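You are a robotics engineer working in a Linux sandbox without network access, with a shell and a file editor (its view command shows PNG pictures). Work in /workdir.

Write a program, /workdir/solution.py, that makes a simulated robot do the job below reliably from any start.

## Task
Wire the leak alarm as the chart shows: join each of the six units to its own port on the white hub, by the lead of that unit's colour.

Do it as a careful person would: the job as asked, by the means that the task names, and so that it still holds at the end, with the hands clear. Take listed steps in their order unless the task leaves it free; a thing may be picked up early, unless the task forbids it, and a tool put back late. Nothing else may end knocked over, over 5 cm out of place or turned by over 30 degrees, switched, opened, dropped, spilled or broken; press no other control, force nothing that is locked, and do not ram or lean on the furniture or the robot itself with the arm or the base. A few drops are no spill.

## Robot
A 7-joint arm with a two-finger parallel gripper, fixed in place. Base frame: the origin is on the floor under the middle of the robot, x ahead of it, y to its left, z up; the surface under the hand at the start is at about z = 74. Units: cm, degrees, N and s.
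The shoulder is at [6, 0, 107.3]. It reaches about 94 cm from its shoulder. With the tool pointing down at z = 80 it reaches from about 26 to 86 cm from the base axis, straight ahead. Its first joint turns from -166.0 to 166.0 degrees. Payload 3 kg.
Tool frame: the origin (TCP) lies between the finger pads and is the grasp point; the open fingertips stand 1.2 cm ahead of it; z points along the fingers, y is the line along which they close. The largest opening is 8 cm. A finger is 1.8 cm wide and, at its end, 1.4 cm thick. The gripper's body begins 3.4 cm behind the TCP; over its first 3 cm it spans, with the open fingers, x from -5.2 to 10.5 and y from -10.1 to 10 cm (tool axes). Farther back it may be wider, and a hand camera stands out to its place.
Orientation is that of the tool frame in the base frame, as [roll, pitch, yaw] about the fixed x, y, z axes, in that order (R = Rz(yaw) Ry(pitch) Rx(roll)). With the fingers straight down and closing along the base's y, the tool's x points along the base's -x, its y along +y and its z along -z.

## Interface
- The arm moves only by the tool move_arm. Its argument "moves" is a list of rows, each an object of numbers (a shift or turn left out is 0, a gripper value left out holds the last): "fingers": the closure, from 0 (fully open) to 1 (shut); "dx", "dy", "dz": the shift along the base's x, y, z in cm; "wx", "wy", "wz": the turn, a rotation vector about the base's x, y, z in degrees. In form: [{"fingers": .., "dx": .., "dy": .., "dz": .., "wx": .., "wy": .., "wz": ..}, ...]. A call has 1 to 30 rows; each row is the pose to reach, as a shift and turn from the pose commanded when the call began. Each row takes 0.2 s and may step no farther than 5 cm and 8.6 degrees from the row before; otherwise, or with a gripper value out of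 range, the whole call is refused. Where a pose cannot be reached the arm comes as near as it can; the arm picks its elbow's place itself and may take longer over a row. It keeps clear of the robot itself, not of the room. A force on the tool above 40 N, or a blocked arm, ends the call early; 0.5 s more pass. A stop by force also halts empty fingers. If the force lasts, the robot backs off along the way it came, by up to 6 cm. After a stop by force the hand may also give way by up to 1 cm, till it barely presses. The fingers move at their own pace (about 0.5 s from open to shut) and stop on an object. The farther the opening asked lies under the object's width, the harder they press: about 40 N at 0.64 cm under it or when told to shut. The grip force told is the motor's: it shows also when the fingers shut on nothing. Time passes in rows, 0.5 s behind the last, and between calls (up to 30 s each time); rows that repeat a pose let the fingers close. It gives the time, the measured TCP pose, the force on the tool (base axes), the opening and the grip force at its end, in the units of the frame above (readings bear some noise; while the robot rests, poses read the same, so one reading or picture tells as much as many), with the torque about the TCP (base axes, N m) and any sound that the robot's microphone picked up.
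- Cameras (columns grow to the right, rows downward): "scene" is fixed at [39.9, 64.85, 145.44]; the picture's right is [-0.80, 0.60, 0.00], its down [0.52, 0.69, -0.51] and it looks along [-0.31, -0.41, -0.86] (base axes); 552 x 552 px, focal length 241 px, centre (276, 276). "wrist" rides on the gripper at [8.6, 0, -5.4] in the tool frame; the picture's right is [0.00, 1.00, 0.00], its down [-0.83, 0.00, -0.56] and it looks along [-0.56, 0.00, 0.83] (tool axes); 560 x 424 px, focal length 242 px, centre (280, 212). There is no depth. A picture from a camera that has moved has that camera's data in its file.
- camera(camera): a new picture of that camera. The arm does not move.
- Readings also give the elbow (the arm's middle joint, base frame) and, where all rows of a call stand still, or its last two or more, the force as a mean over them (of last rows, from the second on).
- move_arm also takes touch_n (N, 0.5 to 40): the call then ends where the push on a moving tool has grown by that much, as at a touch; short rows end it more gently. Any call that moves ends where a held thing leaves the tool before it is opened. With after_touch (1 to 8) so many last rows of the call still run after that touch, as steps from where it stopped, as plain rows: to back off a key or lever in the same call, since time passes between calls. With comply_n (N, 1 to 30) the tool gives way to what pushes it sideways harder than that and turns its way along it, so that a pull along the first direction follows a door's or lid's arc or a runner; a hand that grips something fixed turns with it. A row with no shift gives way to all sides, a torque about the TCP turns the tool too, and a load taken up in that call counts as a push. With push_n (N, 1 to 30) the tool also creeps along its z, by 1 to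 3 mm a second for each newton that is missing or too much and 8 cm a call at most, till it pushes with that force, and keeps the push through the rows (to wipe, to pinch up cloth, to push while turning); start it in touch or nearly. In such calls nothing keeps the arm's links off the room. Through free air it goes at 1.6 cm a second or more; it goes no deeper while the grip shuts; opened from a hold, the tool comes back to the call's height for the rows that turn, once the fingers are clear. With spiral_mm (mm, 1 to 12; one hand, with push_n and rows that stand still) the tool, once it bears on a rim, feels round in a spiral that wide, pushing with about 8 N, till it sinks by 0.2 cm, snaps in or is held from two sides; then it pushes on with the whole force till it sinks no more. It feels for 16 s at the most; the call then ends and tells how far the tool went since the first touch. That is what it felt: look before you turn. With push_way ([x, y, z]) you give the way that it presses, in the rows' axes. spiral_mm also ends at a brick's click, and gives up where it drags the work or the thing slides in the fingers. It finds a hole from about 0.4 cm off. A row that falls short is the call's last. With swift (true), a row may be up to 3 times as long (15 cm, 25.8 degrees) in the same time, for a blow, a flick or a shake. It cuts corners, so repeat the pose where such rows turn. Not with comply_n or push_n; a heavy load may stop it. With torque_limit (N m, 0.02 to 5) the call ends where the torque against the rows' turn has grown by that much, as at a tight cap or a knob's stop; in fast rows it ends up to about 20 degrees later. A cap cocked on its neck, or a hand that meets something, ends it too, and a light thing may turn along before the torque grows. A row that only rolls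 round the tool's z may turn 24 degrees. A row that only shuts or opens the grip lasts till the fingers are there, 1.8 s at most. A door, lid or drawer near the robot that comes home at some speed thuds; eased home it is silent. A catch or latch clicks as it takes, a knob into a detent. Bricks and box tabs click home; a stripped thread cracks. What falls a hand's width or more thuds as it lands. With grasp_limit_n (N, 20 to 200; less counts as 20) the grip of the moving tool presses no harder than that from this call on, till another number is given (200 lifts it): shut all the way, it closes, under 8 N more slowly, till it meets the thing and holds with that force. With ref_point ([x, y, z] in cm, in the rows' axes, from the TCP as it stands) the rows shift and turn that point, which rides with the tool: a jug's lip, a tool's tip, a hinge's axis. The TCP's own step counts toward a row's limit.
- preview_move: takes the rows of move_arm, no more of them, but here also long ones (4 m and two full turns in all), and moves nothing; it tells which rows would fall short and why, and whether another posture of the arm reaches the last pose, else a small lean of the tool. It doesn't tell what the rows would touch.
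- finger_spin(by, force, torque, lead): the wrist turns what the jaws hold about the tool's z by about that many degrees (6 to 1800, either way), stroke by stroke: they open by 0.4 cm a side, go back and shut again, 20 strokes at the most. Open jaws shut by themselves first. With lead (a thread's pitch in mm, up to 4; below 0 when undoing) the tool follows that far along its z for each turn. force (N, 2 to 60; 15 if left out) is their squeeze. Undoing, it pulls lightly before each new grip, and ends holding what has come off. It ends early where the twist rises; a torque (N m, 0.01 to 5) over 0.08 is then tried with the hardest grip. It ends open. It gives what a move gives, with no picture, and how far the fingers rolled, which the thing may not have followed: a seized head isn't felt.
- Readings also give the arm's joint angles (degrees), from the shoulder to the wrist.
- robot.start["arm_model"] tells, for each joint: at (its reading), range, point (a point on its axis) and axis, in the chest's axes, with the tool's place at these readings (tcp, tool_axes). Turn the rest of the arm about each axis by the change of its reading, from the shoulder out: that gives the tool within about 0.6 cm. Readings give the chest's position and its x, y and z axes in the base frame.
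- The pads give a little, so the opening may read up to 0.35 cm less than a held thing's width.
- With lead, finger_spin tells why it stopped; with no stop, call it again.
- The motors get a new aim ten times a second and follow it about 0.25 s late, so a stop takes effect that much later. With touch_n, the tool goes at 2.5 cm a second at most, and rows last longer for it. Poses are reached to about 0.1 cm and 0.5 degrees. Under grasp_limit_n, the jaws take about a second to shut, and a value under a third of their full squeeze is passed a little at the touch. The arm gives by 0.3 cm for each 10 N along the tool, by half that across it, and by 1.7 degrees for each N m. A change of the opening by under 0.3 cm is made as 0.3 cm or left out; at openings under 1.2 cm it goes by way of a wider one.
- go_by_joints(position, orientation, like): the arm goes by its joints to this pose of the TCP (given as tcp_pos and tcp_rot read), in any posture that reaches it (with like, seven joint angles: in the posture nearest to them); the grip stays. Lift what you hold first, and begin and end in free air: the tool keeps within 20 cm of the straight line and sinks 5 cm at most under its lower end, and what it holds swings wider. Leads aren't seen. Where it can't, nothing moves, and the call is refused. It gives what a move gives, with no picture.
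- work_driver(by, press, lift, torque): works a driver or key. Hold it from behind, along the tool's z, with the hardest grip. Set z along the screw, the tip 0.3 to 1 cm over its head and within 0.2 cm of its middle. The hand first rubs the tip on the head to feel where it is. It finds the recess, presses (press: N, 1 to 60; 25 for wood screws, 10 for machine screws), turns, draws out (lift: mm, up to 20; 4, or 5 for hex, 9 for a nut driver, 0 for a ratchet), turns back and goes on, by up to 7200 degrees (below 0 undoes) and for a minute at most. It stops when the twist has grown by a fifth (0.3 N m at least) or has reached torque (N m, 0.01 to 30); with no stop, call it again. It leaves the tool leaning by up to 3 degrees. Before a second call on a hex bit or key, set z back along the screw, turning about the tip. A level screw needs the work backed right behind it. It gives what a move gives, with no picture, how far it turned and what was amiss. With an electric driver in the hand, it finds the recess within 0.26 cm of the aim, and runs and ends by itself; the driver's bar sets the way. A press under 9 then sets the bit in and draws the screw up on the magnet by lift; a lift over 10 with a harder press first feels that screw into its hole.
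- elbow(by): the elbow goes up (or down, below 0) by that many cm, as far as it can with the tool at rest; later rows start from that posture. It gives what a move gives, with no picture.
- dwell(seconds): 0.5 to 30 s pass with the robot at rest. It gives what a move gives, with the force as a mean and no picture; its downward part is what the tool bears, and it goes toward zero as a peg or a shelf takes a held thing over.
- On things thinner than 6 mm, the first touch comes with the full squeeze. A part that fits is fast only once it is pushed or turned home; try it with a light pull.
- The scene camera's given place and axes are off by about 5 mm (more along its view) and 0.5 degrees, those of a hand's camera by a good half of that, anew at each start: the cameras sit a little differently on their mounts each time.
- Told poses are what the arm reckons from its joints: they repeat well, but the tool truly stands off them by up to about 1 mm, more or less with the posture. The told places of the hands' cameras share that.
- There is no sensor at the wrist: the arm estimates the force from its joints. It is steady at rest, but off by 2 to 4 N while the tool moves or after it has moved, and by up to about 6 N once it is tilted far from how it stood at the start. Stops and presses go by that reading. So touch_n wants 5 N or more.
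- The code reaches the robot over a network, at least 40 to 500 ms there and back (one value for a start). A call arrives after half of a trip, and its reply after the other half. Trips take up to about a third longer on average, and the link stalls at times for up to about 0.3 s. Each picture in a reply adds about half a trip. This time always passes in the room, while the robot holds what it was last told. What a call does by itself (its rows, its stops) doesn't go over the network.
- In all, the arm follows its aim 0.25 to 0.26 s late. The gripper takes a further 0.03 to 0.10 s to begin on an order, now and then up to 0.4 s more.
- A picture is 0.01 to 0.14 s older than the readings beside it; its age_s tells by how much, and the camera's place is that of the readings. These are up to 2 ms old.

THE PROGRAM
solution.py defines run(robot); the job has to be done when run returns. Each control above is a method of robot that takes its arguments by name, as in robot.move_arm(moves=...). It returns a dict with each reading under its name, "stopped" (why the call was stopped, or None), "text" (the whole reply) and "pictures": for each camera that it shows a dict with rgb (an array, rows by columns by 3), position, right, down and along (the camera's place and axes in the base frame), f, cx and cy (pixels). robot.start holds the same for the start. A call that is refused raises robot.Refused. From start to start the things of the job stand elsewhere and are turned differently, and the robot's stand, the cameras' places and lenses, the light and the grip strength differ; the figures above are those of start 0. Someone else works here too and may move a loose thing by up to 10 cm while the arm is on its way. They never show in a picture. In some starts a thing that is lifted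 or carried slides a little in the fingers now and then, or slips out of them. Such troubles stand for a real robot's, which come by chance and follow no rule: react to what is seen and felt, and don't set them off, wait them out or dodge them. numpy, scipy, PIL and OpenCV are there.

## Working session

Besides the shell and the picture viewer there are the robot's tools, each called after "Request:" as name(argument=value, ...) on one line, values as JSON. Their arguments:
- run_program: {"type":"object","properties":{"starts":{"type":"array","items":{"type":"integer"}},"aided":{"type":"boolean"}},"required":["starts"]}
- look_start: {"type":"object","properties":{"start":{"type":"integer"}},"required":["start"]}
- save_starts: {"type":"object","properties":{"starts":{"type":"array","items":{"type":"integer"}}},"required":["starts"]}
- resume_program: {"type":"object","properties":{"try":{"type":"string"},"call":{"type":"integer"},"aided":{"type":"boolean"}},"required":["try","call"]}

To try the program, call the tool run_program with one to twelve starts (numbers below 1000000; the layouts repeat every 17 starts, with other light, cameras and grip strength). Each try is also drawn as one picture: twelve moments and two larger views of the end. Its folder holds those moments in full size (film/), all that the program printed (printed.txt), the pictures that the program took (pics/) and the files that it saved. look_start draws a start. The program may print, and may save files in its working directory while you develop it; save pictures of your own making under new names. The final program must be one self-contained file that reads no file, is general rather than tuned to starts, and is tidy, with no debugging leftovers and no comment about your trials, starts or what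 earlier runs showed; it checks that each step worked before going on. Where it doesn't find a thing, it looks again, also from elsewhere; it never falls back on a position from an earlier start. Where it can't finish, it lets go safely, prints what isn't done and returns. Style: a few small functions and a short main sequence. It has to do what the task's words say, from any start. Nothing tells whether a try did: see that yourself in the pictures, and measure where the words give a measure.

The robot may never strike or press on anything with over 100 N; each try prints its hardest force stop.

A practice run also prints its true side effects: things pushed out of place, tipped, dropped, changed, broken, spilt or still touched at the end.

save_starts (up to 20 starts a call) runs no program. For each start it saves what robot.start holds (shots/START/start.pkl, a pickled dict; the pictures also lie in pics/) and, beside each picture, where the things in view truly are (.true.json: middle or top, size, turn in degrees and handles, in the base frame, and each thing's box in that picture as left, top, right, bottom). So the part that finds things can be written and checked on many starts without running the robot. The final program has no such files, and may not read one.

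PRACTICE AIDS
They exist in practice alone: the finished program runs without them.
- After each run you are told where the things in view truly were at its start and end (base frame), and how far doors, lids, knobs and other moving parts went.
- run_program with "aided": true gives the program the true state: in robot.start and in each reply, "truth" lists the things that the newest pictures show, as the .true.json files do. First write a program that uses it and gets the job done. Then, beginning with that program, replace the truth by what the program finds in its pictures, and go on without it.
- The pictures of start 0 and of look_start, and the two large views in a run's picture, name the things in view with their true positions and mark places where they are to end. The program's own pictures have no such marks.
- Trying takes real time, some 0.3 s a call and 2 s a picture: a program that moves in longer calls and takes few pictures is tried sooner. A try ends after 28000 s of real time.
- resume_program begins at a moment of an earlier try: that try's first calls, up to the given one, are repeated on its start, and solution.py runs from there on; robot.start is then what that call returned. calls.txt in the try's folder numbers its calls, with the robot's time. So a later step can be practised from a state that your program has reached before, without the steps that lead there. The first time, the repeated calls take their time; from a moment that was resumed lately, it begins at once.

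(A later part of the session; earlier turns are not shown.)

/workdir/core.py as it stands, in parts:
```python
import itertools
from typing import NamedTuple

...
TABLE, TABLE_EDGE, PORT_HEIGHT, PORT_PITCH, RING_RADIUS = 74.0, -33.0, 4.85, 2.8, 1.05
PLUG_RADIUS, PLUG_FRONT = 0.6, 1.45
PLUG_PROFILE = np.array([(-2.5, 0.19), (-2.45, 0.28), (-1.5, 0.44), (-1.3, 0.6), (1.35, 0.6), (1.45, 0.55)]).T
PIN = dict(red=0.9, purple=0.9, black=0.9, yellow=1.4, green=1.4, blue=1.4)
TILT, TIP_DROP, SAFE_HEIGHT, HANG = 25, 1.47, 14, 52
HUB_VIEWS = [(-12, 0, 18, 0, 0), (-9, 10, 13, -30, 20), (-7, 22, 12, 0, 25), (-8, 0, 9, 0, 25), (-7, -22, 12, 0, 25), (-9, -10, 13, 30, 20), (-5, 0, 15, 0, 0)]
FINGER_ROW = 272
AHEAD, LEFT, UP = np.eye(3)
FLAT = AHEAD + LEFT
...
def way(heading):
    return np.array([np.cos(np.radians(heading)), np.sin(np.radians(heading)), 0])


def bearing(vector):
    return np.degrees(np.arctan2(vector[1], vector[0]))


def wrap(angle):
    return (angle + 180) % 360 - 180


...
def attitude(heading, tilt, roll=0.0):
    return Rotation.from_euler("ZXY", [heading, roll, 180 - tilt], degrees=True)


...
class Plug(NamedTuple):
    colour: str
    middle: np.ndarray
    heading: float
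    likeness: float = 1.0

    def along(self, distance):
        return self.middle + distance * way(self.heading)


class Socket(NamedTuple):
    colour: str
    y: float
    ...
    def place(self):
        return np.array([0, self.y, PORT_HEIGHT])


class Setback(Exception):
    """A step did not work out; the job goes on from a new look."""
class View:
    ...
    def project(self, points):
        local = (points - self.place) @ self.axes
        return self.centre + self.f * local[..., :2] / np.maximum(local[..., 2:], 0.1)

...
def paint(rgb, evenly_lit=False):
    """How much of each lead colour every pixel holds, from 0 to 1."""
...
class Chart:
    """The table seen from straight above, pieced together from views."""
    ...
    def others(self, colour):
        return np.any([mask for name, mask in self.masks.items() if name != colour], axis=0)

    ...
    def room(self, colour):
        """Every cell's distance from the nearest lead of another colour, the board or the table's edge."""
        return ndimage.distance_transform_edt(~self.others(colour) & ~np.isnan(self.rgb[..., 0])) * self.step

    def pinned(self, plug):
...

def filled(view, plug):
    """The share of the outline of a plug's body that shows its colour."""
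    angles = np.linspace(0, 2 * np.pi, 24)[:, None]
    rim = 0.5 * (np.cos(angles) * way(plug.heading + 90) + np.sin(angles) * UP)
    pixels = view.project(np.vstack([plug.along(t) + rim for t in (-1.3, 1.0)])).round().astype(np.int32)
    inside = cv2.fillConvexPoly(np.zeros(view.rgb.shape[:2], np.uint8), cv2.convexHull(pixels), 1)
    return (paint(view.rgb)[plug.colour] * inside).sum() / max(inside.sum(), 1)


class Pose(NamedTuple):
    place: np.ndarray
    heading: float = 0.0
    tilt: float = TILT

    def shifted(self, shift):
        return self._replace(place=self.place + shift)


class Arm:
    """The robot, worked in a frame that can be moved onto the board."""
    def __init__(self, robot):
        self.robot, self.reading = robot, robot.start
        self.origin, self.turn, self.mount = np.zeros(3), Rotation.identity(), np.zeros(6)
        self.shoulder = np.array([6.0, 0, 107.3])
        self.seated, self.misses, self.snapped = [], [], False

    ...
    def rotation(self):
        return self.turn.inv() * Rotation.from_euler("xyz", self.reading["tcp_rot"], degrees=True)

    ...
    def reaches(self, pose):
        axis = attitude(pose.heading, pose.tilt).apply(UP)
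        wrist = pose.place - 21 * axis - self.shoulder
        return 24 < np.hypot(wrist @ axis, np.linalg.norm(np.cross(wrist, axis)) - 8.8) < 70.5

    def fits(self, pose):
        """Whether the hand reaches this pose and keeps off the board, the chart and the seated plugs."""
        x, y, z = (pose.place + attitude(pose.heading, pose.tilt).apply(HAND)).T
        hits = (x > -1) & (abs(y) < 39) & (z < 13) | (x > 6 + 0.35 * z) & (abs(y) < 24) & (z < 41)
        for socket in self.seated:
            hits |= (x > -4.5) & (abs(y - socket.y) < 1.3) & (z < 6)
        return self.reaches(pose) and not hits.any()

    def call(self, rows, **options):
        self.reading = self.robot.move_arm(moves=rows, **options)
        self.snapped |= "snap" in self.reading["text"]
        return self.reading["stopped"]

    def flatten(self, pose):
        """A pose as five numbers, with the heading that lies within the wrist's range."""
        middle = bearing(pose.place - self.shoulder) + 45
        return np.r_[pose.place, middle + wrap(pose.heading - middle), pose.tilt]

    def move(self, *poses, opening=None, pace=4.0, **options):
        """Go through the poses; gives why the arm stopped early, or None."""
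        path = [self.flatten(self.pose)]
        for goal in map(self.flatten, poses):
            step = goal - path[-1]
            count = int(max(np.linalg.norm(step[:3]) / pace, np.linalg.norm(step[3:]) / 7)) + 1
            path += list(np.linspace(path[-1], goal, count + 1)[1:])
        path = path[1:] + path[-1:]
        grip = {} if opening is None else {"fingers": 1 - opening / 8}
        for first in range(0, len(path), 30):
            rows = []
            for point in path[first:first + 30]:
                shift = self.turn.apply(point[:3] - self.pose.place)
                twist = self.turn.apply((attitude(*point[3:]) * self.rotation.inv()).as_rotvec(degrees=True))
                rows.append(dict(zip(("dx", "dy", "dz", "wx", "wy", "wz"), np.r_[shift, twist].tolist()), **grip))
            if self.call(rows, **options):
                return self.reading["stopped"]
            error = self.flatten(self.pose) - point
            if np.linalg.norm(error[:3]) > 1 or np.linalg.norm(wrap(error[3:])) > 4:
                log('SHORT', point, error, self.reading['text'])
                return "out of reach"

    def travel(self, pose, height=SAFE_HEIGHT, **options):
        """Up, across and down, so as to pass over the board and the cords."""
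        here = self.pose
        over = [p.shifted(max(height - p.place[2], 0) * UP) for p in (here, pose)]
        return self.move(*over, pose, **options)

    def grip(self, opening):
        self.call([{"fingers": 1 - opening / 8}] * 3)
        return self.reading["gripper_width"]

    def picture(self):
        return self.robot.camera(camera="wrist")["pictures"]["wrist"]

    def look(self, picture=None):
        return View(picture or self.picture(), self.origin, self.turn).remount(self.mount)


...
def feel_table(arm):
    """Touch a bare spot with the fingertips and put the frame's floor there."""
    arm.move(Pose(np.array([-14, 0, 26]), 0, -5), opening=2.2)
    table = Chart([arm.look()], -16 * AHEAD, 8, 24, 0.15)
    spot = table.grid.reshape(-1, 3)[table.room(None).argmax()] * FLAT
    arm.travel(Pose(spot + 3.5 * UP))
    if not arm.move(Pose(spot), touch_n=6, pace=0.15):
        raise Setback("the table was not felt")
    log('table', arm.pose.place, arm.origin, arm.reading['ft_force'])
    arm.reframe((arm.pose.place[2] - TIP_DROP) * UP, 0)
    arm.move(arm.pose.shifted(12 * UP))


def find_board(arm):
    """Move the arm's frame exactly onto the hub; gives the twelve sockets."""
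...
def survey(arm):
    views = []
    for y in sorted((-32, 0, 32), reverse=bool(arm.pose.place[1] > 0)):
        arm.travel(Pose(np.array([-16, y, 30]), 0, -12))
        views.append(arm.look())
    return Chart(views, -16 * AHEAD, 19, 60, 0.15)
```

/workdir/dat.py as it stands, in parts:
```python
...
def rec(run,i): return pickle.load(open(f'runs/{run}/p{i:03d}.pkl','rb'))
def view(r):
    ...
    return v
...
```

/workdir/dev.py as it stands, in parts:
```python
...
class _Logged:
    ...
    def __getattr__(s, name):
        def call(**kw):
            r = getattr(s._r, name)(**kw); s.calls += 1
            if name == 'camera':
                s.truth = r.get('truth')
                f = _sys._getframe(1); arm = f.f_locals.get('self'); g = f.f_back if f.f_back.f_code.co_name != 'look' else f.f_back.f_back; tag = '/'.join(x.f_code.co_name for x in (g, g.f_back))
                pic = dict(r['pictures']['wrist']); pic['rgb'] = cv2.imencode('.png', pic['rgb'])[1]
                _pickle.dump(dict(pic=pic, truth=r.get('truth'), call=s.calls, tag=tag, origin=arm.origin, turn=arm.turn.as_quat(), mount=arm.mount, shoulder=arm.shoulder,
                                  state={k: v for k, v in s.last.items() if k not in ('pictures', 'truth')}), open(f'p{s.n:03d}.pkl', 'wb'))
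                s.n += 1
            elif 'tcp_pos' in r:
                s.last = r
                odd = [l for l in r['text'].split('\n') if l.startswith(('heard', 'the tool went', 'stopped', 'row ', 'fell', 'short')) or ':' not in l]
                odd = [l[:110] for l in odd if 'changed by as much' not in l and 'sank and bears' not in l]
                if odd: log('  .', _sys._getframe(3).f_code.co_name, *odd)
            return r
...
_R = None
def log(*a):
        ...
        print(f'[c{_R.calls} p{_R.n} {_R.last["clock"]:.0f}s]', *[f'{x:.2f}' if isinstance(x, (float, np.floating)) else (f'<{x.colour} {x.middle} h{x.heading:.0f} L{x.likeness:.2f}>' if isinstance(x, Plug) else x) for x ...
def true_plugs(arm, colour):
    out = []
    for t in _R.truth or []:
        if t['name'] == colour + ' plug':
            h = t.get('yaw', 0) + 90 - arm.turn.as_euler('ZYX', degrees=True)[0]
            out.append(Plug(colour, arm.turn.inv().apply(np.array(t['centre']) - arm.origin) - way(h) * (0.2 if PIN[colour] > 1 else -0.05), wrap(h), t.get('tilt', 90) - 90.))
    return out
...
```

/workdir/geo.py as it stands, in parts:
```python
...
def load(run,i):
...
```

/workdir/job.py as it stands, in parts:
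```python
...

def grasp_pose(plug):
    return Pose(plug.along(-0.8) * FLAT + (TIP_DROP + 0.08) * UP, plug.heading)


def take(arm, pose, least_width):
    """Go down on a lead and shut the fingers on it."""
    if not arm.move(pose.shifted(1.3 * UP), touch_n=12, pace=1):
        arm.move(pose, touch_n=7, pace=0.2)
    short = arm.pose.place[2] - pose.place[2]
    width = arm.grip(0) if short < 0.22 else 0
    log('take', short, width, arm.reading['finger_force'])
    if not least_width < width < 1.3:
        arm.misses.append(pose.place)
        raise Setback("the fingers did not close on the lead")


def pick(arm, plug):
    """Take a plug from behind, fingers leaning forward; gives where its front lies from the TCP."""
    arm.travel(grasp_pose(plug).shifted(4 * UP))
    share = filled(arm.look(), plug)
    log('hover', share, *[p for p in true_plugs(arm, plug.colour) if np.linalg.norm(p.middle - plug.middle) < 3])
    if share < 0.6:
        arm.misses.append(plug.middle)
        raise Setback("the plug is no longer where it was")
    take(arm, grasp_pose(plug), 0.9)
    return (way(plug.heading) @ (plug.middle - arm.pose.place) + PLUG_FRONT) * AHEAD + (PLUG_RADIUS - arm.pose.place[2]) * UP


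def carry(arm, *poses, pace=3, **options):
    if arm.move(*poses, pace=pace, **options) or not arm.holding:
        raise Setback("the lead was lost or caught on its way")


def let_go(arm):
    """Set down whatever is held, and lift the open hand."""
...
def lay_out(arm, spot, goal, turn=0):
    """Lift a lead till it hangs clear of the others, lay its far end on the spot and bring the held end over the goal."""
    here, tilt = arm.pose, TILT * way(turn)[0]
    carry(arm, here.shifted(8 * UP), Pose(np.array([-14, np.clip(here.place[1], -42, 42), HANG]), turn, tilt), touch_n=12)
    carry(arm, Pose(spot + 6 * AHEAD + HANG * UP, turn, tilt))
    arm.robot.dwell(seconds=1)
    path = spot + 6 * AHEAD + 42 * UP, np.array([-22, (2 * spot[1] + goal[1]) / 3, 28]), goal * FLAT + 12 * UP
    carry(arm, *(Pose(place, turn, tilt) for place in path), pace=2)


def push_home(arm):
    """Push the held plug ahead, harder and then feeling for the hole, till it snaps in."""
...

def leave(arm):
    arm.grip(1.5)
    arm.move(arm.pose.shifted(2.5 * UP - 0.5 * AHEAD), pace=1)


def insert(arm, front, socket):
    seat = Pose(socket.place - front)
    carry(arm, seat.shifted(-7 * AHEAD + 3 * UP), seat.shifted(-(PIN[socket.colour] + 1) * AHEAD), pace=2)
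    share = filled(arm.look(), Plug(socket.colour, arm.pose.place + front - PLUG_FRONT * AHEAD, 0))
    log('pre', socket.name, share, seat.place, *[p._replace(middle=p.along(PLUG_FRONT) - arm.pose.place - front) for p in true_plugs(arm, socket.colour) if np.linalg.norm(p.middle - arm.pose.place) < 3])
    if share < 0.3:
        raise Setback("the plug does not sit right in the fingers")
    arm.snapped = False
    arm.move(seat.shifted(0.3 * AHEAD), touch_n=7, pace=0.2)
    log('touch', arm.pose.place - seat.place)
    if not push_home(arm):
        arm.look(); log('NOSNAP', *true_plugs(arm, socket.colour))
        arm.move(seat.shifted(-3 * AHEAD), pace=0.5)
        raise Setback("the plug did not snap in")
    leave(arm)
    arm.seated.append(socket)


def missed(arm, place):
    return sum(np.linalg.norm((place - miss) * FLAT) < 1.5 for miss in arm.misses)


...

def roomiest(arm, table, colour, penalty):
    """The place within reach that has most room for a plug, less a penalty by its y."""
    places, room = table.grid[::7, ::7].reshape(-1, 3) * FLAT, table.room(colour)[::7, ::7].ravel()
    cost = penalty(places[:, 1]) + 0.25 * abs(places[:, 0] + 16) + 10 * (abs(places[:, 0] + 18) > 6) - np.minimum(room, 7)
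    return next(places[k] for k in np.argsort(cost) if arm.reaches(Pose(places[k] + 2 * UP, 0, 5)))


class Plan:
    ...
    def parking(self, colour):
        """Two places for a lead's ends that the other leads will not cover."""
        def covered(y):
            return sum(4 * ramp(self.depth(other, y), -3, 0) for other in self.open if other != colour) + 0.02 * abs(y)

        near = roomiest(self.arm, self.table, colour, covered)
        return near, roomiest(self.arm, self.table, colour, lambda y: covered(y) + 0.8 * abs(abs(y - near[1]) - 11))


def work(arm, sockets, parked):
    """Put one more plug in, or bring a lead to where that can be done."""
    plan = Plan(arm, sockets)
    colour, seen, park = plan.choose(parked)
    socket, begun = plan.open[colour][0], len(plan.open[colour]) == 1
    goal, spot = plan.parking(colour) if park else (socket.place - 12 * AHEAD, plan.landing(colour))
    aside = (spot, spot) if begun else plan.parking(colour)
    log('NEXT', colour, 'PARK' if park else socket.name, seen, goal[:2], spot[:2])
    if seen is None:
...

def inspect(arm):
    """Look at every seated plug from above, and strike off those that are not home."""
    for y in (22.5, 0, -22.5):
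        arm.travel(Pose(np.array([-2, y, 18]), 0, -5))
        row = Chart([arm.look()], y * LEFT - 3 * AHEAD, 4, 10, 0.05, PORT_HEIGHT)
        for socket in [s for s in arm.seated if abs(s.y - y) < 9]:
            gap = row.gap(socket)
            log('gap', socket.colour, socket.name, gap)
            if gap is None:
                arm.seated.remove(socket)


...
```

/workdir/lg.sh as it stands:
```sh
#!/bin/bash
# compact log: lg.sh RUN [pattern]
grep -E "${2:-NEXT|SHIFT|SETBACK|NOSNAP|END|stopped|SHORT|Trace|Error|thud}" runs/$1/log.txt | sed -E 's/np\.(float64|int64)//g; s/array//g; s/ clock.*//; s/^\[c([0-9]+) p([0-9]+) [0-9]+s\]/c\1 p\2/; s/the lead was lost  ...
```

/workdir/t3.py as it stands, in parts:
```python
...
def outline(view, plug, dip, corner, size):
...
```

View /workdir/v/a.png

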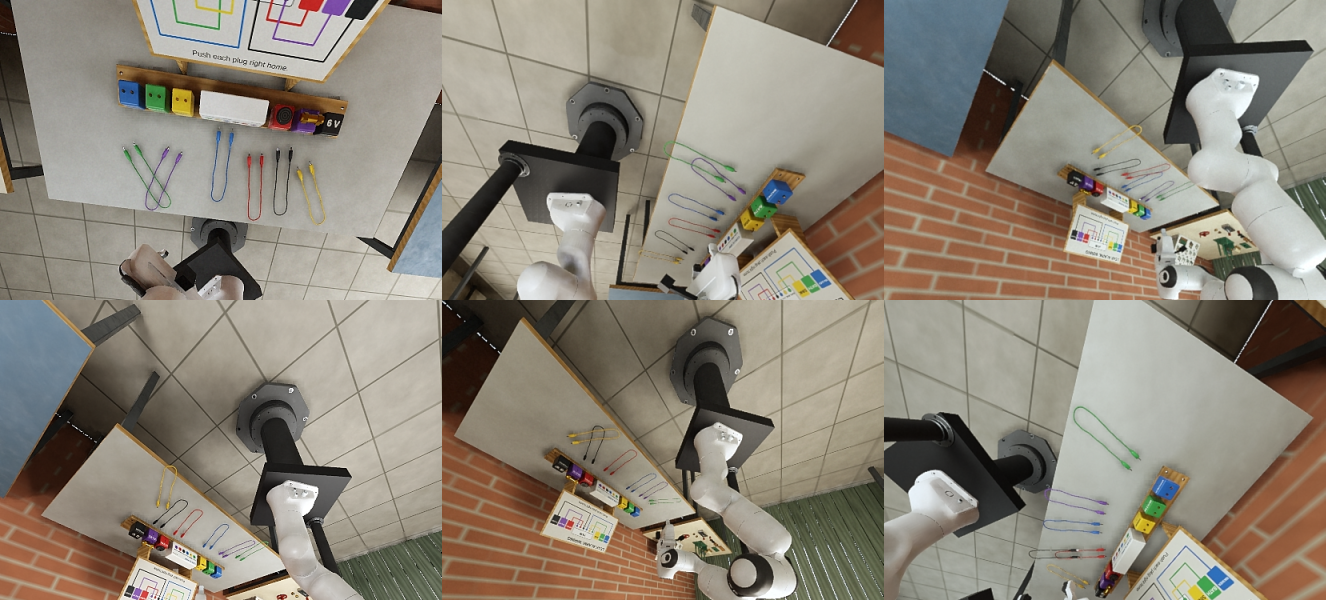

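```bash
cd /workdir && cp core.py core_v3.py && cp job.py job_v3.py && python - <<'EOF'
c=open('core.py').read()
def sub(s,a,b,n=1):
    assert s.count(a)>=1,a
    return s.replace(a,b)
def block(s,a,b,new):
    i=s.index(a);j=s.index(b,i) if b else len(s)
    return s[:i]+new+s[j:]

c=sub(c,'''    likeness: float = 1.0

    def along(self, distance):
        return self.middle + distance * way(self.heading)
''','''    likeness: float = 1.0
    dip: float = 0.0

    def point(self, ahead, up=0.0):
        """A point in the plug's own axes; a dipping plug still has its front on the table."""
        turn = Rotation.from_euler("ZY", [self.heading, self.dip], degrees=True)
        return self.middle + PLUG_FRONT * way(self.heading) + turn.apply([ahead - PLUG_FRONT, 0, up])
''')
c=block(c,'def filled(','class Pose(','''def outline(view, plug, corner, size):
    """The plug's shape as it would show in this square of the picture."""
    angles = np.linspace(0, 2 * np.pi, 24)[:, None]
    rim = np.cos(angles) * way(plug.heading + 90) + np.sin(angles) * (plug.point(0, 1) - plug.point(0))
    rings = [4 * (view.project(plug.point(ahead) + radius * rim) - corner) + 1.5 for ahead, radius in PLUG_PROFILE.T]
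    mask = np.zeros((4 * size, 4 * size), np.float32)
    for pair in zip(rings, rings[1:]):
        cv2.fillConvexPoly(mask, cv2.convexHull(np.vstack(pair).round().astype(np.int32)), 1)
    return cv2.resize(mask, (size, size), interpolation=cv2.INTER_AREA)


def measure_dip(view, plug):
    """Seen from behind, a plug whose cord props up its tail looks shorter; gives the plug with its dip, or None if it is gone."""
    corner = view.project(plug.middle).round().astype(int) - [32, 38]
    crop = view.rgb[corner[1] - 8:corner[1] + 72, corner[0] - 8:corner[0] + 72]
    share, fits = paint(crop, evenly_lit=True)[plug.colour].astype(np.float32), []
    for dip in range(0, 25, 2):
        mask = outline(view, plug._replace(dip=dip), corner, 64)
        edges = cv2.GaussianBlur(mask, (0, 0), 0.7) - cv2.GaussianBlur(mask, (0, 0), 3)
        fits.append((cv2.matchTemplate(share, edges / np.linalg.norm(edges), cv2.TM_CCORR).max(), dip, mask))
    _, dip, mask = max(fits, key=lambda fit: fit[0])
    filled = (paint(crop)[plug.colour][8:-8, 8:-8] * mask).sum() / mask.sum()
    log('hover', filled, dip, *[p for p in true_plugs(plug.colour) if np.linalg.norm(p.middle - plug.middle) < 3])
    return plug._replace(dip=dip * (dip > 3)) if filled > 0.6 else None


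''')
c=sub(c,'''        return ndimage.distance_transform_edt(~self.others(colour) & ~np.isnan(self.rgb[..., 0])) * self.step
''','''        bare = ~self.others(colour) & ~np.isnan(self.rgb[..., 0])
        return ndimage.distance_transform_edt(np.pad(bare, 1))[1:-1, 1:-1] * self.step
''')
c=sub(c,'''        self.shoulder = np.array([6.0, 0, 107.3])
''','''        self.shoulder = np.array(robot.start["chest position"]) + robot.start["arm_model"]["point"][0]
''')
c=sub(c,'''    def fits(self, pose):''','''    def nearest(self, pose):
        """This pose, drawn toward the shoulder if it lies too far out."""
        inward = way(bearing(self.shoulder - pose.place))
        return next((pose.shifted(step * inward) for step in range(40) if self.reaches(pose.shifted(step * inward))), pose)

    def fits(self, pose):''')
c=block(c,'    def call(self','    def flatten','''    def call(self, rows, **options):
        try:
            self.reading = self.robot.move_arm(moves=rows, **options)
        except self.robot.Refused as refusal:
            log('REFUSED', refusal)
            return str(refusal)
        self.snapped |= "snap" in self.reading["text"]
        return self.reading["stopped"]

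''')
c=block(c,'            if self.call(rows, **options):','    def travel(','''            stopped = self.call(rows, **options)
            error = self.flatten(self.pose) - point
            if stopped or np.linalg.norm(error[:3]) > 1.5 or np.linalg.norm(wrap(error[3:])) > 4:
                if not stopped: log('SHORT', point, error, self.reading['joint angles'])  #dev
                return stopped or "out of reach"
        return None

''')
c=sub(c,'''    def grip(self, opening):''','''    def untwist(self):
        """Bring the elbow back to the top, so that no joint drifts to the end of its range."""
        like = [bearing(self.turn.apply(self.pose.place - self.shoulder)), 0, 0, 125, 0, 70, 0]
        before = self.reading['joint angles']  #dev
        with contextlib.suppress(self.robot.Refused):
            self.reading = self.robot.go_by_joints(position=self.reading["tcp_pos"], orientation=self.reading["tcp_rot"], like=like)
        log('untwist', np.round(before), np.round(self.reading['joint angles']))

    def grip(self, opening):''')
c=sub(c,'import itertools\n','import contextlib\nimport itertools\n')
c=sub(c,'''    table = Chart([arm.look()], -16 * AHEAD, 8, 24, 0.15)
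''','''    arm.untwist()
    table = Chart([arm.look()], -16 * AHEAD, 12, 27, 0.15)
''')
c=sub(c,'''        views.append(arm.look())
    return Chart(views, -16''','''        views.append(arm.look())
        if y == 0:
            arm.untwist()
    return Chart(views, -16''')
open('core.py','w').write(c)

j=open('job.py').read()
j=block(j,'def grasp_pose','def take(','''def grasp_pose(plug):
    return Pose(plug.point(-0.8, TIP_DROP + 0.08 - PLUG_RADIUS), plug.heading, TILT - plug.dip)


''')
j=block(j,'def pick(','def carry(','''def pick(arm, plug):
    """Take a plug from behind, fingers leaning forward; gives where its front lies from the TCP when it is level."""
    found = None if arm.travel(grasp_pose(plug).shifted(4 * UP)) else measure_dip(arm.look(), plug)
    if not found or not arm.fits(grasp_pose(found)):
        arm.misses.append(plug.middle)
        raise Setback("the plug can't be taken where it was seen")
    take(arm, grasp_pose(found), 0.9)
    front = arm.rotation.inv().apply(found.point(PLUG_FRONT) - arm.pose.place)
    return attitude(0, TILT).apply(front) * (AHEAD + UP)


''')
j=sub(j,'''def carry(arm, *poses, pace=3, **options):
    if arm.move(*poses, pace=pace, **options) or not arm.holding:
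        raise Setback("the lead was lost or caught on its way")
''','''def carry(arm, *poses, pace=3, **options):
    stopped = arm.move(*poses, pace=pace, **options)
    if stopped or not arm.holding:
        raise Setback(stopped or "the lead slipped from the fingers")
''')
j=sub(j,'''    carry(arm, here.shifted(8 * UP), Pose(np.array([-14, np.clip(here.place[1], -42, 42), HANG]), turn, tilt), touch_n=12)
    carry(arm, Pose(spot + 6 * AHEAD + HANG * UP, turn, tilt))
''','''    carry(arm, here.shifted(8 * UP), arm.nearest(Pose(np.array([-14, here.place[1], HANG]), turn, tilt)), touch_n=12)
    carry(arm, arm.nearest(Pose(spot + 6 * AHEAD + HANG * UP, turn, tilt)))
''')
j=sub(j,'''    carry(arm, *(Pose(place, turn, tilt) for place in path), pace=2)''','''    carry(arm, *(arm.nearest(Pose(place, turn, tilt)) for place in path), pace=2)''')
j=block(j,'def leave(','def missed(','''def leave(arm):
    """Ease the push, open the fingers and lift them off the seated plug."""
    push = -arm.turn.inv().apply(arm.reading["ft_force"])[0]
    arm.move(arm.pose.shifted(-0.015 * max(push, 0) * AHEAD))
    arm.grip(1.5)
    arm.move(arm.pose.shifted(2.5 * UP - 0.5 * AHEAD), pace=1)


def insert(arm, front, socket):
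    """Bring the held plug to its socket and push it home; gives whether it snapped in."""
    seat = Pose(socket.place - front)
    carry(arm, seat.shifted(-7 * AHEAD + 3 * UP), seat.shifted(-(PIN[socket.colour] + 1) * AHEAD), pace=2)
    arm.look(); log('pre', socket.name, 1.0, seat.place, *[p._replace(middle=p.middle + PLUG_FRONT * AHEAD - arm.pose.place - front) for p in true_plugs(socket.colour) if np.linalg.norm(p.middle - arm.pose.place) < 3])  #dev
    arm.snapped = False
    arm.move(seat.shifted(0.3 * AHEAD), touch_n=7, pace=0.2)
    log('touch', arm.pose.place - seat.place)
    if push_home(arm):
        leave(arm)
        arm.seated.append(socket)
    else:
        arm.look(); log('NOSNAP', *true_plugs(socket.colour))  #dev
        arm.move(seat.shifted(-3 * AHEAD), pace=0.5)
    return arm.snapped


''')
j=sub(j,'''def roomiest(arm, table, colour, penalty):
    """The place within reach that has most room for a plug, less a penalty by its y."""''','''def roomiest(arm, table, colour, penalty, height=HANG):
    """The place, within reach from this height, that has most room for a plug, less a penalty by its y."""''')
j=sub(j,"if arm.reaches(Pose(places[k] + 2 * UP, 0, 5)))","if arm.reaches(Pose(places[k] + 6 * AHEAD + height * UP)))")
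j=block(j,'        near = roomiest(','def work(','''        inner = roomiest(self.arm, self.table, colour, covered)
        return roomiest(self.arm, self.table, colour, lambda y: covered(y) + 0.8 * abs(abs(y - inner[1]) - 11), 2), inner


''')
j=sub(j,'''    else:
        insert(arm, front, socket)
''','''    elif not insert(arm, front, socket):
        beside = roomiest(arm, plan.table, colour, lambda y: 0.2 * abs(y - socket.y) + np.maximum(7 - abs(y - spot[1]), 0), 2)
        carry(arm, arm.pose.shifted(5 * UP - 4 * AHEAD), Pose((spot if begun else beside) + 3 * AHEAD + 9 * UP))
        let_go(arm)
''')
j=block(j,'def inspect(',None,'''def press_again(arm, socket, gap):
    pose = grasp_pose(Plug(socket.colour, socket.place - (PLUG_FRONT + gap) * AHEAD, 0))
    arm.travel(pose.shifted(3 * UP), opening=1.5)
    if not arm.move(pose, touch_n=7, pace=0.3) and arm.grip(0) > 0.9:
        arm.call([{}] * 5, push_way=arm.turn.apply(AHEAD).tolist(), push_n=30)
    leave(arm)


def inspect(arm):
    """Look at every seated plug from above; press home those that stand out and strike off those that are gone."""
    for y in (22.5, 0, -22.5):
        arm.travel(Pose(np.array([-2, y, 18]), 0, -5))
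        row = Chart([arm.look()], y * LEFT - 3 * AHEAD, 4, 10, 0.05, PORT_HEIGHT)
        for socket in [s for s in arm.seated if abs(s.y - y) < 9]:
            gap = row.gap(socket)
            log('gap', socket.colour, socket.name, gap, *[p for p in true_plugs(socket.colour) if np.linalg.norm(p.middle - socket.place) < 3])
            if gap is None:
                arm.seated.remove(socket)
            elif gap > 0.35:
                log('REPRESS')
                press_again(arm, socket, gap)


def run(robot):
    arm, parked = Arm(robot), []
    try:
        sockets = find_board(arm)
    except Setback as why:
        print("Nothing is wired:", why)
        return
    for _ in range(ROUNDS):
        try:
            work(arm, sockets, parked)
        except Setback as why:
            log('SETBACK', why, arm.pose.place)
            let_go(arm)
        if len(arm.seated) == len(sockets):
            inspect(arm)
        if len(arm.seated) == len(sockets):
            break
    survey(arm); log('END', len(arm.seated), _)  #dev
    arm.travel(Pose(np.array([-16, 0, 30]), 0, 0))
    for socket in sockets:
        if socket not in arm.seated:
            print(f"Not done: the {socket.colour} lead is not in its {socket.name}.")
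''')
open('job.py','w').write(j)
c=open('core.py').read()
c=sub(c,"FINGER_ROW = 272\n","FINGER_ROW, ROUNDS = 272, 36\n")
open('core.py','w').write(c)
d=open('dev.py').read()
d=sub(d,"def true_plugs(arm, colour):\n    out = []","def true_plugs(colour):\n    out = []; arm = _R.arm")
d=sub(d,"arm = f.f_locals.get('self');","arm = s.arm = f.f_locals.get('self');")
open('dev.py','w').write(d)
EOF
python - <<'EOF'
import pickle
s=pickle.load(open('/workdir/shots/5/start.pkl','rb'));print(s['chest position'],s['arm_model']['point'][0],s['chest axes'])
print({(tuple(pickle.load(open(f'/workdir/shots/{k}/start.pkl','rb'))['chest position'])) for k in range(37)})
EOF
grep -n "along(" core.py job.py; cat core.py job.py dev.py > solution.py; python -c "import solution"; python -m pyflakes solution.py 2>/dev/null | head
```

```text
[0.0, -0.0, 107.32] [6.0, 0.0, 0.0] [[1.0, -0.0002, 0.0], [0.0002, 1.0, 0.0], [0.0, 0.0, 1.0]]
{(0.01, 0.01, 107.32), (-0.03, 0.01, 107.31), (-0.0, 0.0, 107.29), (0.0, 0.0, 107.28), (-0.0, 0.01, 107.3), (0.01, -0.03, 107.3), (-0.0, -0.01, 107.3), (0.0, -0.0, 107.32), (0.01, -0.02, 107.31), (0.02, 0.0, 107.3), (0.01, 0.01, 107.3), (-0.01, 0.01, 107.31), (-0.01, 0.01, 107.3), (-0.02, -0.0, 107.3), (0.0, -0.0, 107.31), (-0.0, -0.0, 107.3), (-0.01, -0.01, 107.3), (0.0, -0.01, 107.29), (0.01, -0.01, 107.3), (0.0, 0.02, 107.29), (-0.01, -0.02, 107.32), (0.02, -0.0, 107.29), (-0.02, 0.01, 107.3), (0.02, -0.02, 107.29)}
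```

```bash
cd /workdir
cat > t4.py <<'EOF'
from dat import *
core.true_plugs=lambda c:[]
rows=pickle.load(open('rows.pkl','rb'));o=[]
core.log=lambda *a:o.append(a[1:3])
for col,td,_,_,run,i in rows[::6]:
    r=rec(run,i);v=view(r);turn=Rotation.from_quat(r['turn']);tcp=turn.inv().apply(np.array(r['state']['tcp_pos'])-r['origin'])
    h=(turn.inv()*Rotation.from_euler('xyz',r['state']['tcp_rot'],degrees=True)).as_euler('ZXY',degrees=True)[0]
    measure_dip(v,Plug(col,tcp*FLAT+.8*way(h)+.6*UP,h));print(f'{col[:3]} {td:.0f}->{o[-1][1]} f{o[-1][0]:.2f}',end='; ')
EOF
python t4.py
```

```text
yel 0->0 f0.96; red 6->6 f0.92; blu 16->20 f0.80; gre 1->2 f0.92; gre 0->0 f0.94; gre 0->0 f0.91; gre 0->0 f0.88; bla 0->0 f0.90; blu 0->2 f0.90; yel 0->0 f0.97; yel 0->0 f0.99; blu 9->10 f0.90; red 0->0 f0.97; gre 17->18 f0.82; gre 0->2 f0.88; gre 18->20 f0.89; yel 0->0 f0.98; pur 0->2 f0.85; red 0->0 f0.92; gre 0->4 f0.90; pur 0->2 f0.88; pur 0->4 f0.96; pur 0->2 f0.93; yel 0->0 f0.99; 
```

Request:
run_program(starts=[0,5,13,4,6,12], aided=true)

```text
start 0: the program ran to its end; ended at 1932 s after 757 calls; force stops 0; side effects: none; picture: runs/018_start0/film.png
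truly, at the start (base frame, cm): blue lead middle [33.4, 37.2, 74.5]; blue plug middle [38.7, 49.3, 74.6], turned -37.0 degrees; blue plug middle [42.4, 47.0, 74.6], turned -39.0 degrees; green lead middle [17.6, 42.3, 74.2]; green plug middle [26.3, 52.2, 74.6], turned -47.0 degrees; green plug middle [29.0, 48.9, 74.6], turned -45.0 degrees; yellow lead middle [60.7, 6.9, 74.2]; yellow plug middle [62.9, 20.0, 74.6], turned -19.0 degrees; yellow plug middle [67.1, 18.5, 74.6], turned -19.0 degrees; red lead middle [37.6, 36.5, 74.3]; red plug middle [48.3, 44.1, 74.6], turned -60.0 degrees; red plug middle [49.8, 40.1, 74.6], turned -61.0 degrees; purple lead middle [23.9, 50.3, 74.2]; purple plug middle [30.8, 60.8, 74.6], turned -49.0 degrees; purple plug middle [34.5, 58.3, 74.6], turned -42.0 degrees; black lead middle [44.9, 23.7, 74.2]
truly, at the end (base frame, cm): blue lead middle [36.5, 51.0, 76.8]; blue plug middle [52.2, 47.1, 78.8], turned -45.0 degrees; blue plug middle [32.0, 67.3, 78.8], turned -44.0 degrees; green lead middle [33.9, 48.5, 76.0]; green plug middle [48.3, 51.1, 78.8], turned -44.0 degrees; green plug middle [37.3, 62.0, 78.8], turned -45.0 degrees; yellow lead middle [37.4, 44.6, 75.6]; yellow plug middle [42.6, 56.7, 78.8], turned -45.0 degrees; yellow plug middle [50.3, 49.0, 78.8], turned -44.0 degrees; red lead middle [53.8, 31.2, 78.0]; red plug middle [63.7, 35.4, 78.8], turned -49.0 degrees; red plug middle [56.0, 43.0, 78.8], turned 136.0 degrees; purple lead middle [24.2, 48.8, 74.2]; purple plug middle [31.2, 57.8, 74.6], turned -60.0 degrees; purple plug middle [34.8, 57.9, 74.6], turned -44.0 degrees; black lead middle [57.6, 28.5, 75.8]
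Not done: the purple lead is not in its unit.
Not done: the purple lead is not in its port.

start 5: the program ran to its end; ended at 984 s after 415 calls; force stops 0; side effects: none; picture: runs/018_start5/film.png
truly, at the start (base frame, cm): blue lead middle [40.9, 27.8, 74.2]; blue plug middle [50.7, 36.6, 74.6], turned -57.0 degrees; blue plug middle [53.1, 32.9, 74.6], turned -57.0 degrees; green lead middle [28.4, 35.1, 74.2]; green plug middle [28.0, 48.3, 74.6], turned -9.0 degrees; green plug middle [32.4, 47.8, 74.6], turned -8.0 degrees; yellow lead middle [64.1, -8.1, 74.2]; yellow plug middle [64.9, 5.2, 74.6], turned -13.0 degrees; yellow plug middle [69.2, 4.2, 74.6], turned -13.0 degrees; red lead middle [48.4, 14.3, 74.2]; red plug middle [53.3, 26.4, 74.6], turned -32.0 degrees; red plug middle [57.0, 24.1, 74.6], turned -32.0 degrees; purple lead middle [28.1, 26.3, 74.3]; purple plug middle [32.0, 38.1, 74.6], turned -27.0 degrees; purple plug middle [36.2, 37.2, 74.6], turned -29.0 degrees; black lead middle [59.1, 10.4, 74.2]
truly, at the end (base frame, cm): blue lead middle [39.1, 38.8, 76.2]; blue plug middle [35.5, 56.7, 78.8], turned -45.0 degrees; blue plug middle [55.8, 36.5, 78.8], turned -45.0 degrees; green lead middle [38.2, 37.3, 76.4]; green plug middle [51.8, 40.5, 78.8], turned 135.0 degrees; green plug middle [40.8, 51.4, 78.8], turned -45.0 degrees; yellow lead middle [41.5, 34.8, 75.6]; yellow plug middle [53.7, 38.4, 78.8], turned -46.0 degrees; yellow plug middle [46.1, 46.1, 78.8], turned -45.0 degrees; red lead middle [56.0, 20.0, 75.7]; red plug middle [67.2, 24.8, 78.8], turned -45.0 degrees; red plug middle [59.5, 32.4, 78.7], turned -45.0 degrees; purple lead middle [59.1, 15.9, 76.1]; purple plug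 middle [61.6, 30.3, 78.8], turned -42.0 degrees; purple plug middle [72.5, 19.4, 78.8], turned -45.0 degrees; black lead middle [61.0, 16.9, 76.1]

start 13: the program ran to its end; ended at 1134 s after 473 calls; force stops 1, the hardest at 48 N; side effects: none; picture: runs/018_start13/film.png
truly, at the start (base frame, cm): blue lead middle [29.7, 52.2, 75.3]; blue plug middle [31.6, 65.7, 74.6], turned 164.0 degrees; blue plug middle [36.2, 62.3, 74.6], turned -7.0 degrees; green lead middle [2.3, 54.1, 74.1]; green plug middle [10.4, 64.6, 74.6], turned -47.0 degrees; green plug middle [13.4, 61.3, 74.6], turned -46.0 degrees; yellow lead middle [37.5, 21.7, 74.2]; yellow plug middle [48.7, 28.7, 74.6], turned -67.0 degrees; yellow plug middle [50.4, 24.6, 74.6], turned -67.0 degrees; red lead middle [28.1, 52.1, 74.8]; red plug middle [40.5, 56.0, 74.6], turned 110.0 degrees; red plug middle [40.1, 48.4, 74.6], turned 76.0 degrees; purple lead middle [10.5, 47.1, 74.1]; purple plug middle [18.5, 57.3, 74.6], turned -47.0 degrees; purple plug middle [21.5, 54.1, 74.6], turned -47.0 degrees; black lead middle [49.4, 25.2, 74.4]
truly, at the end (base frame, cm): blue lead middle [24.0, 60.9, 75.7]; blue plug middle [21.4, 78.0, 78.8], turned -45.0 degrees; blue plug middle [41.6, 57.8, 78.8], turned -46.0 degrees; green lead middle [23.4, 58.8, 75.8]; green plug middle [26.7, 72.7, 78.8], turned -45.0 degrees; green plug middle [37.7, 61.7, 78.8], turned -45.0 degrees; yellow lead middle [27.6, 55.6, 75.8]; yellow plug middle [39.7, 59.7, 78.8], turned -44.0 degrees; yellow plug middle [32.0, 67.3, 78.8], turned -45.0 degrees; red lead middle [42.2, 42.8, 76.4]; red plug middle [53.0, 46.0, 78.8], turned 133.0 degrees; red plug middle [45.4, 53.5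, 78.7], turned 134.0 degrees; purple lead middle [44.4, 37.6, 76.2]; purple plug middle [47.4, 51.6, 78.8], turned -45.0 degrees; purple plug middle [58.3, 40.6, 78.8], turned -45.0 degrees; black lead middle [46.5, 38.1, 76.7]

start 4: the program ran to its end; ended at 886 s after 388 calls; force stops 0; side effects: none; picture: runs/018_start4/film.png
truly, at the start (base frame, cm): blue lead middle [24.4, 44.6, 74.6]; blue plug middle [34.8, 52.7, 74.6], turned -64.0 degrees; blue plug middle [36.8, 48.7, 74.6], turned -64.0 degrees; green lead middle [7.3, 49.8, 74.1]; green plug middle [15.0, 60.5, 74.6], turned -45.0 degrees; green plug middle [18.1, 57.4, 74.6], turned -45.0 degrees; yellow lead middle [48.2, 9.5, 74.1]; yellow plug middle [57.8, 18.6, 74.6], turned -56.0 degrees; yellow plug middle [60.2, 15.0, 74.6], turned -56.0 degrees; red lead middle [39.0, 35.4, 74.2]; red plug middle [51.1, 40.3, 74.6], turned -77.0 degrees; red plug middle [52.0, 36.0, 74.6], turned -77.0 degrees; purple lead middle [19.3, 37.4, 74.1]; purple plug middle [25.7, 48.8, 74.6], turned -39.0 degrees; purple plug middle [29.1, 46.0, 74.6], turned -39.0 degrees; black lead middle [51.2, 21.5, 74.2]
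truly, at the end (base frame, cm): blue lead middle [33.0, 54.9, 77.3]; blue plug middle [28.5, 70.9, 78.8], turned -45.0 degrees; blue plug middle [48.7, 50.6, 78.8], turned -45.0 degrees; green lead middle [30.4, 51.8, 75.8]; green plug middle [33.8, 65.6, 78.8], turned -45.0 degrees; green plug middle [44.7, 54.6, 78.8], turned -46.0 degrees; yellow lead middle [34.8, 47.7, 76.8]; yellow plug middle [46.7, 52.7, 78.8], turned 135.0 degrees; yellow plug middle [39.1, 60.3, 78.8], turned -45.0 degrees; red lead middle [48.9, 34.4, 75.6]; red plug middle [60.1, 38.9, 78.8], turned -45.0 degrees; red plug middle [52.4, 46.6, 78.8], turned -48.0 degrees; purple lead middle [51.8, 30.2, 76.0]; purple plug middle [54.5, 44.6, 78.8], turned -45.0 degrees; purple plug middle [65.4, 33.6, 78.8], turned -45.0 degrees; black lead middle [55.0, 32.5, 76.4]

start 6: the program ran to its end; ended at 1024 s after 451 calls; force stops 0; side effects: none; picture: runs/018_start6/film.png
truly, at the start (base frame, cm): blue lead middle [25.8, 51.7, 74.3]; yellow lead middle [55.5, 14.8, 74.2]; yellow plug middle [58.2, 27.8, 74.6], turned -21.0 degrees; yellow plug middle [62.3, 26.2, 74.6], turned -21.0 degrees; red lead middle [40.9, 39.0, 74.2]; red plug middle [43.9, 51.6, 74.6], turned -23.0 degrees; red plug middle [48.0, 49.9, 74.6], turned -23.0 degrees; black lead middle [50.9, 27.2, 74.2]; black plug middle [55.1, 39.5, 74.6], turned -29.0 degrees; black plug middle [58.9, 37.4, 74.6], turned -29.0 degrees
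truly, at the end (base frame, cm): blue lead middle [31.3, 60.7, 76.2]; blue plug middle [48.7, 57.7, 78.8], turned 136.0 degrees; blue plug middle [28.5, 77.9, 78.8], turned 135.0 degrees; green lead middle [30.4, 58.7, 76.1]; green plug middle [33.8, 72.6, 78.8], turned -45.0 degrees; green plug middle [44.7, 61.7, 78.8], turned -45.0 degrees; yellow lead middle [33.0, 56.1, 75.9]; yellow plug middle [39.1, 67.4, 78.8], turned -45.0 degrees; yellow plug middle [46.7, 59.7, 78.8], turned -44.0 degrees; red lead middle [48.1, 40.7, 76.0]; red plug middle [52.4, 53.6, 78.8], turned -47.0 degrees; red plug middle [60.1, 46.0, 78.9], turned -45.0 degrees; purple lead middle [51.4, 38.2, 76.1]; purple plug middle [65.4, 40.7, 78.8], turned -45.0 degrees; purple plug middle [54.5, 51.6, 78.8], turned 135.0 degrees; black lead middle [53.6, 38.4, 76.0]

start 12: the program ran to its end; ended at 965 s after 408 calls; force stops 0; side effects: none; picture: runs/018_start12/film.png
truly, at the start (base frame, cm): blue lead middle [30.2, 35.8, 74.2]; blue plug middle [34.2, 48.4, 74.6], turned -27.0 degrees; blue plug middle [38.1, 46.4, 74.6], turned -27.0 degrees; green lead middle [4.3, 63.5, 74.2]; green plug middle [14.7, 71.7, 74.6], turned -61.0 degrees; green plug middle [16.8, 67.8, 74.6], turned -61.0 degrees; yellow lead middle [56.2, 18.6, 74.2]; yellow plug middle [66.7, 26.7, 74.6], turned -62.0 degrees; yellow plug middle [68.8, 22.8, 74.6], turned -62.0 degrees; red lead middle [46.2, 31.1, 74.2]; red plug middle [48.1, 44.0, 74.6], turned -18.0 degrees; red plug middle [52.3, 42.6, 74.6], turned -18.0 degrees; purple lead middle [20.2, 43.2, 74.2]; purple plug middle [26.3, 54.7, 74.6], turned -38.0 degrees; purple plug middle [29.8, 52.0, 74.6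], turned -38.0 degrees; black lead middle [40.7, 19.1, 74.3]
truly, at the end (base frame, cm): blue lead middle [28.2, 57.3, 75.9]; blue plug middle [45.2, 54.1, 78.8], turned 136.0 degrees; blue plug middle [24.9, 74.4, 78.8], turned -45.0 degrees; green lead middle [26.5, 55.9, 75.7]; green plug middle [30.2, 69.1, 78.8], turned -45.0 degrees; green plug middle [41.2, 58.2, 78.8], turned -46.0 degrees; yellow lead middle [31.1, 51.6, 76.6]; yellow plug middle [43.2, 56.2, 78.8], turned 135.0 degrees; yellow plug middle [35.5, 63.8, 78.8], turned -45.0 degrees; red lead middle [45.1, 37.9, 75.9]; red plug middle [56.6, 42.4, 78.9], turned -45.0 degrees; red plug middle [48.9, 50.1, 78.8], turned -47.0 degrees; purple lead middle [47.8, 34.7, 76.5]; purple plug middle [61.9, 37.1, 78.8], turned -45.0 degrees; purple plug middle [50.9, 48.1, 78.8], turned 135.0 degrees; black lead middle [50.1, 34.9, 75.8]
```

```bash
cd /workdir; ./lg.sh 018_start0 '' 105 | grep -v -E 'NEXT \w+ (unit|port).*L1\.[12]> .*xxx' | awk 'NR<=44'; grep -m3 untwist runs/018_start0/log.txt
```

```text
c27 p11 NEXT black PARK <[-10.4 -14.2] h-30 L1.1> [-16.1 47.1 ] [-16.1 36.6 ]
c49 p16 NEXT yellow PARK <[-12.7 -25.3] h30 L1.1> [-16.1 -47.4 ] [-16.1 -36.9 ]
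c71 p21 NEXT blue PARK <[-8.3 8.2] h10 L1.1> [-16.1 42.9 ] [-16.1 32.4 ]
c93 p26 NEXT red unit <[-6.5 -0.3] h-60 L1.1> [-12. -14.9] [-16.1 -4.3]
c97 p28 SHIFT red [-6.7 -0.2] [-15.5 10.2 1.2] -45 0 15 [-13. -41.1 0. ] [-22.4 -52.6 0. ]
c116 p31 NEXT purple unit <[-5.5 21.6] h0 L1.1> [-12. -22.4] [-16.1 -18. ]
c122 p33 SETBACK the fingers did not close on the lead [-6.4 21.9 2.7 ]
c131 p36 NEXT yellow unit <[-14.9 -44.8] h-30 L1.1> [-12. 14.9] [-16.1 4.0]
c157 p42 NEXT yellow port <[-17.2 4.5] h-20 L1.1> [-12. 4.2] [-16.1 4.0]
c180 p48 NEXT red unit <[-20.5 18.] h-160 L1.1> [-12. -14.9] [-16.1 -4.3]
c184 p50 SETBACK there is no room for the fingers [-5.7 21.5 14.0]
c193 p53 NEXT red unit <[-20.5 18.] h-160 L1.1> [-12. -14.9] [-16.1 -4.3]
c197 p55 SETBACK there is no room for the fingers [-6.2 21.4 13.9]
c206 p58 NEXT red unit <[-20.5 18.] h-160 L1.1> [-12. -14.9] [-16.1 -4.3]
c208 p59 SETBACK there is no room for the fingers [-14.4 18. 13.9]
c217 p62 NEXT red unit <[-7.4 23.1] h170 L1.0> [-12. -14.9] [-16.1 -4.3]
c219 p63 SETBACK there is no room for the fingers [-2.0 23.1 13.9]
c228 p66 NEXT black unit <[-15.1 46.9] h-20 L1.1> [-12. -29.9] [-16.1 -5.4 ]
c247 p70 NOSNAP
c260 p73 NEXT black unit <[-11.9 -29.2] h-50 L1.1> [-12. -29.9] [-16.1 -5.4 ]
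c280 p77 NOSNAP
c293 p80 NEXT black unit <[-11.9 -29.4] h-50 L1.1> [-12. -29.9] [-16.1 -5.4 ]
c320 p86 NEXT black port <[-15.8 -8.5] h60 L1.1> [-12. -1.4] [-16.1 -5.4 ]
c342 p92 NEXT blue PARK <[-17.9 30.6] h-50 L1.0> [-16.1 -39. ] [-16.1 -28.5 ]
c364 p97 NEXT red unit <[-20.5 18.] h-160 L1.1> [-12. -14.9] [-16.1 -2.2]
c368 p99 SETBACK there is no room for the fingers [-5.7 21.5 13.9]
c377 p102 NEXT red unit <[-20.5 18.] h-160 L1.1> [-12. -14.9] [-16.1 -2.2]
c381 p104 SETBACK there is no room for the fingers [-6.3 21.4 13.9]
c390 p107 NEXT red unit <[-20.5 18.] h-160 L1.1> [-12. -14.9] [-16.1 -2.2]
c392 p108 SETBACK there is no room for the fingers [-14.4 18. 14.0]
c401 p111 NEXT red unit <[-7.3 23.1] h170 L1.0> [-12. -14.9] [-16.1 -2.2]
c405 p113 SETBACK there is no room for the fingers [-5.7 21.5 14.0]
c414 p116 NEXT red unit <[-7.3 23.1] h170 L1.0> [-12. -14.9] [-16.1 -2.2]
c416 p117 SETBACK there is no room for the fingers [-1.9 23.1 13.9]
c425 p120 NEXT red unit <[-20.5 18.] h-160 L1.1> [-12. -14.9] [-16.1 -2.2]
c427 p121 SETBACK there is no room for the fingers [-14.5 18.0 14.0]
c436 p124 NEXT blue unit <[-17.8 -26.7] h70 L1.1> [-12. 30.0] [-16.1 38.7 ]
c462 p130 NEXT blue port <[-17.0 38.8] h-20 L1.1> [-12. 1.4] [-16.1 38.7 ]
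c484 p136 NEXT green PARK <[-16. 23.1] h0 L1.1> [-16.1 -39. ] [-16.1 -28.5 ]
c488 p138 SHIFT green [-16.0 23.1] [-22.8 23.6 1.2] 0 0 5 [-16.1 -39. 0. ] [-16.1 -28.5 0. ]
c507 p141 NEXT green PARK <[-13.7 -37.0] h-30 L1.1> [-16.1 -39. ] [-16.1 -28.5 ]
c529 p146 NEXT green PARK <[-15.5 -38.7] h-20 L1.1> [-16.1 -39. ] [-16.1 -28.5 ]
c551 p151 NEXT red unit <[-19.6 16.6] h-150 L1.1> [-12. -14.9] [-16.1 -2.2]
c555 p153 SHIFT red [-19.7 16.6] [-16.7 18.4 1.2] 30 180 4 [-23.5 -11.7 0. ] [-16.1 -1.2 0. ]
[c2 p0 4s] untwist [ 48.   5.  -5. 123.   0.  58.  -2.] [ 48.   5.  -5. 123.   0.  58.  -2.]
[c25 p10 41s] untwist [  4.   4.  41. 118.  -3.  72.   1.] [ 39.   3.   5. 118.  -0.  72.  -0.]
[c47 p15 110s] untwist [ 22.   3.  22. 118.  -1.  72.   0.] [ 38.   3.   6. 118.  -0.  72.  -1.]
```

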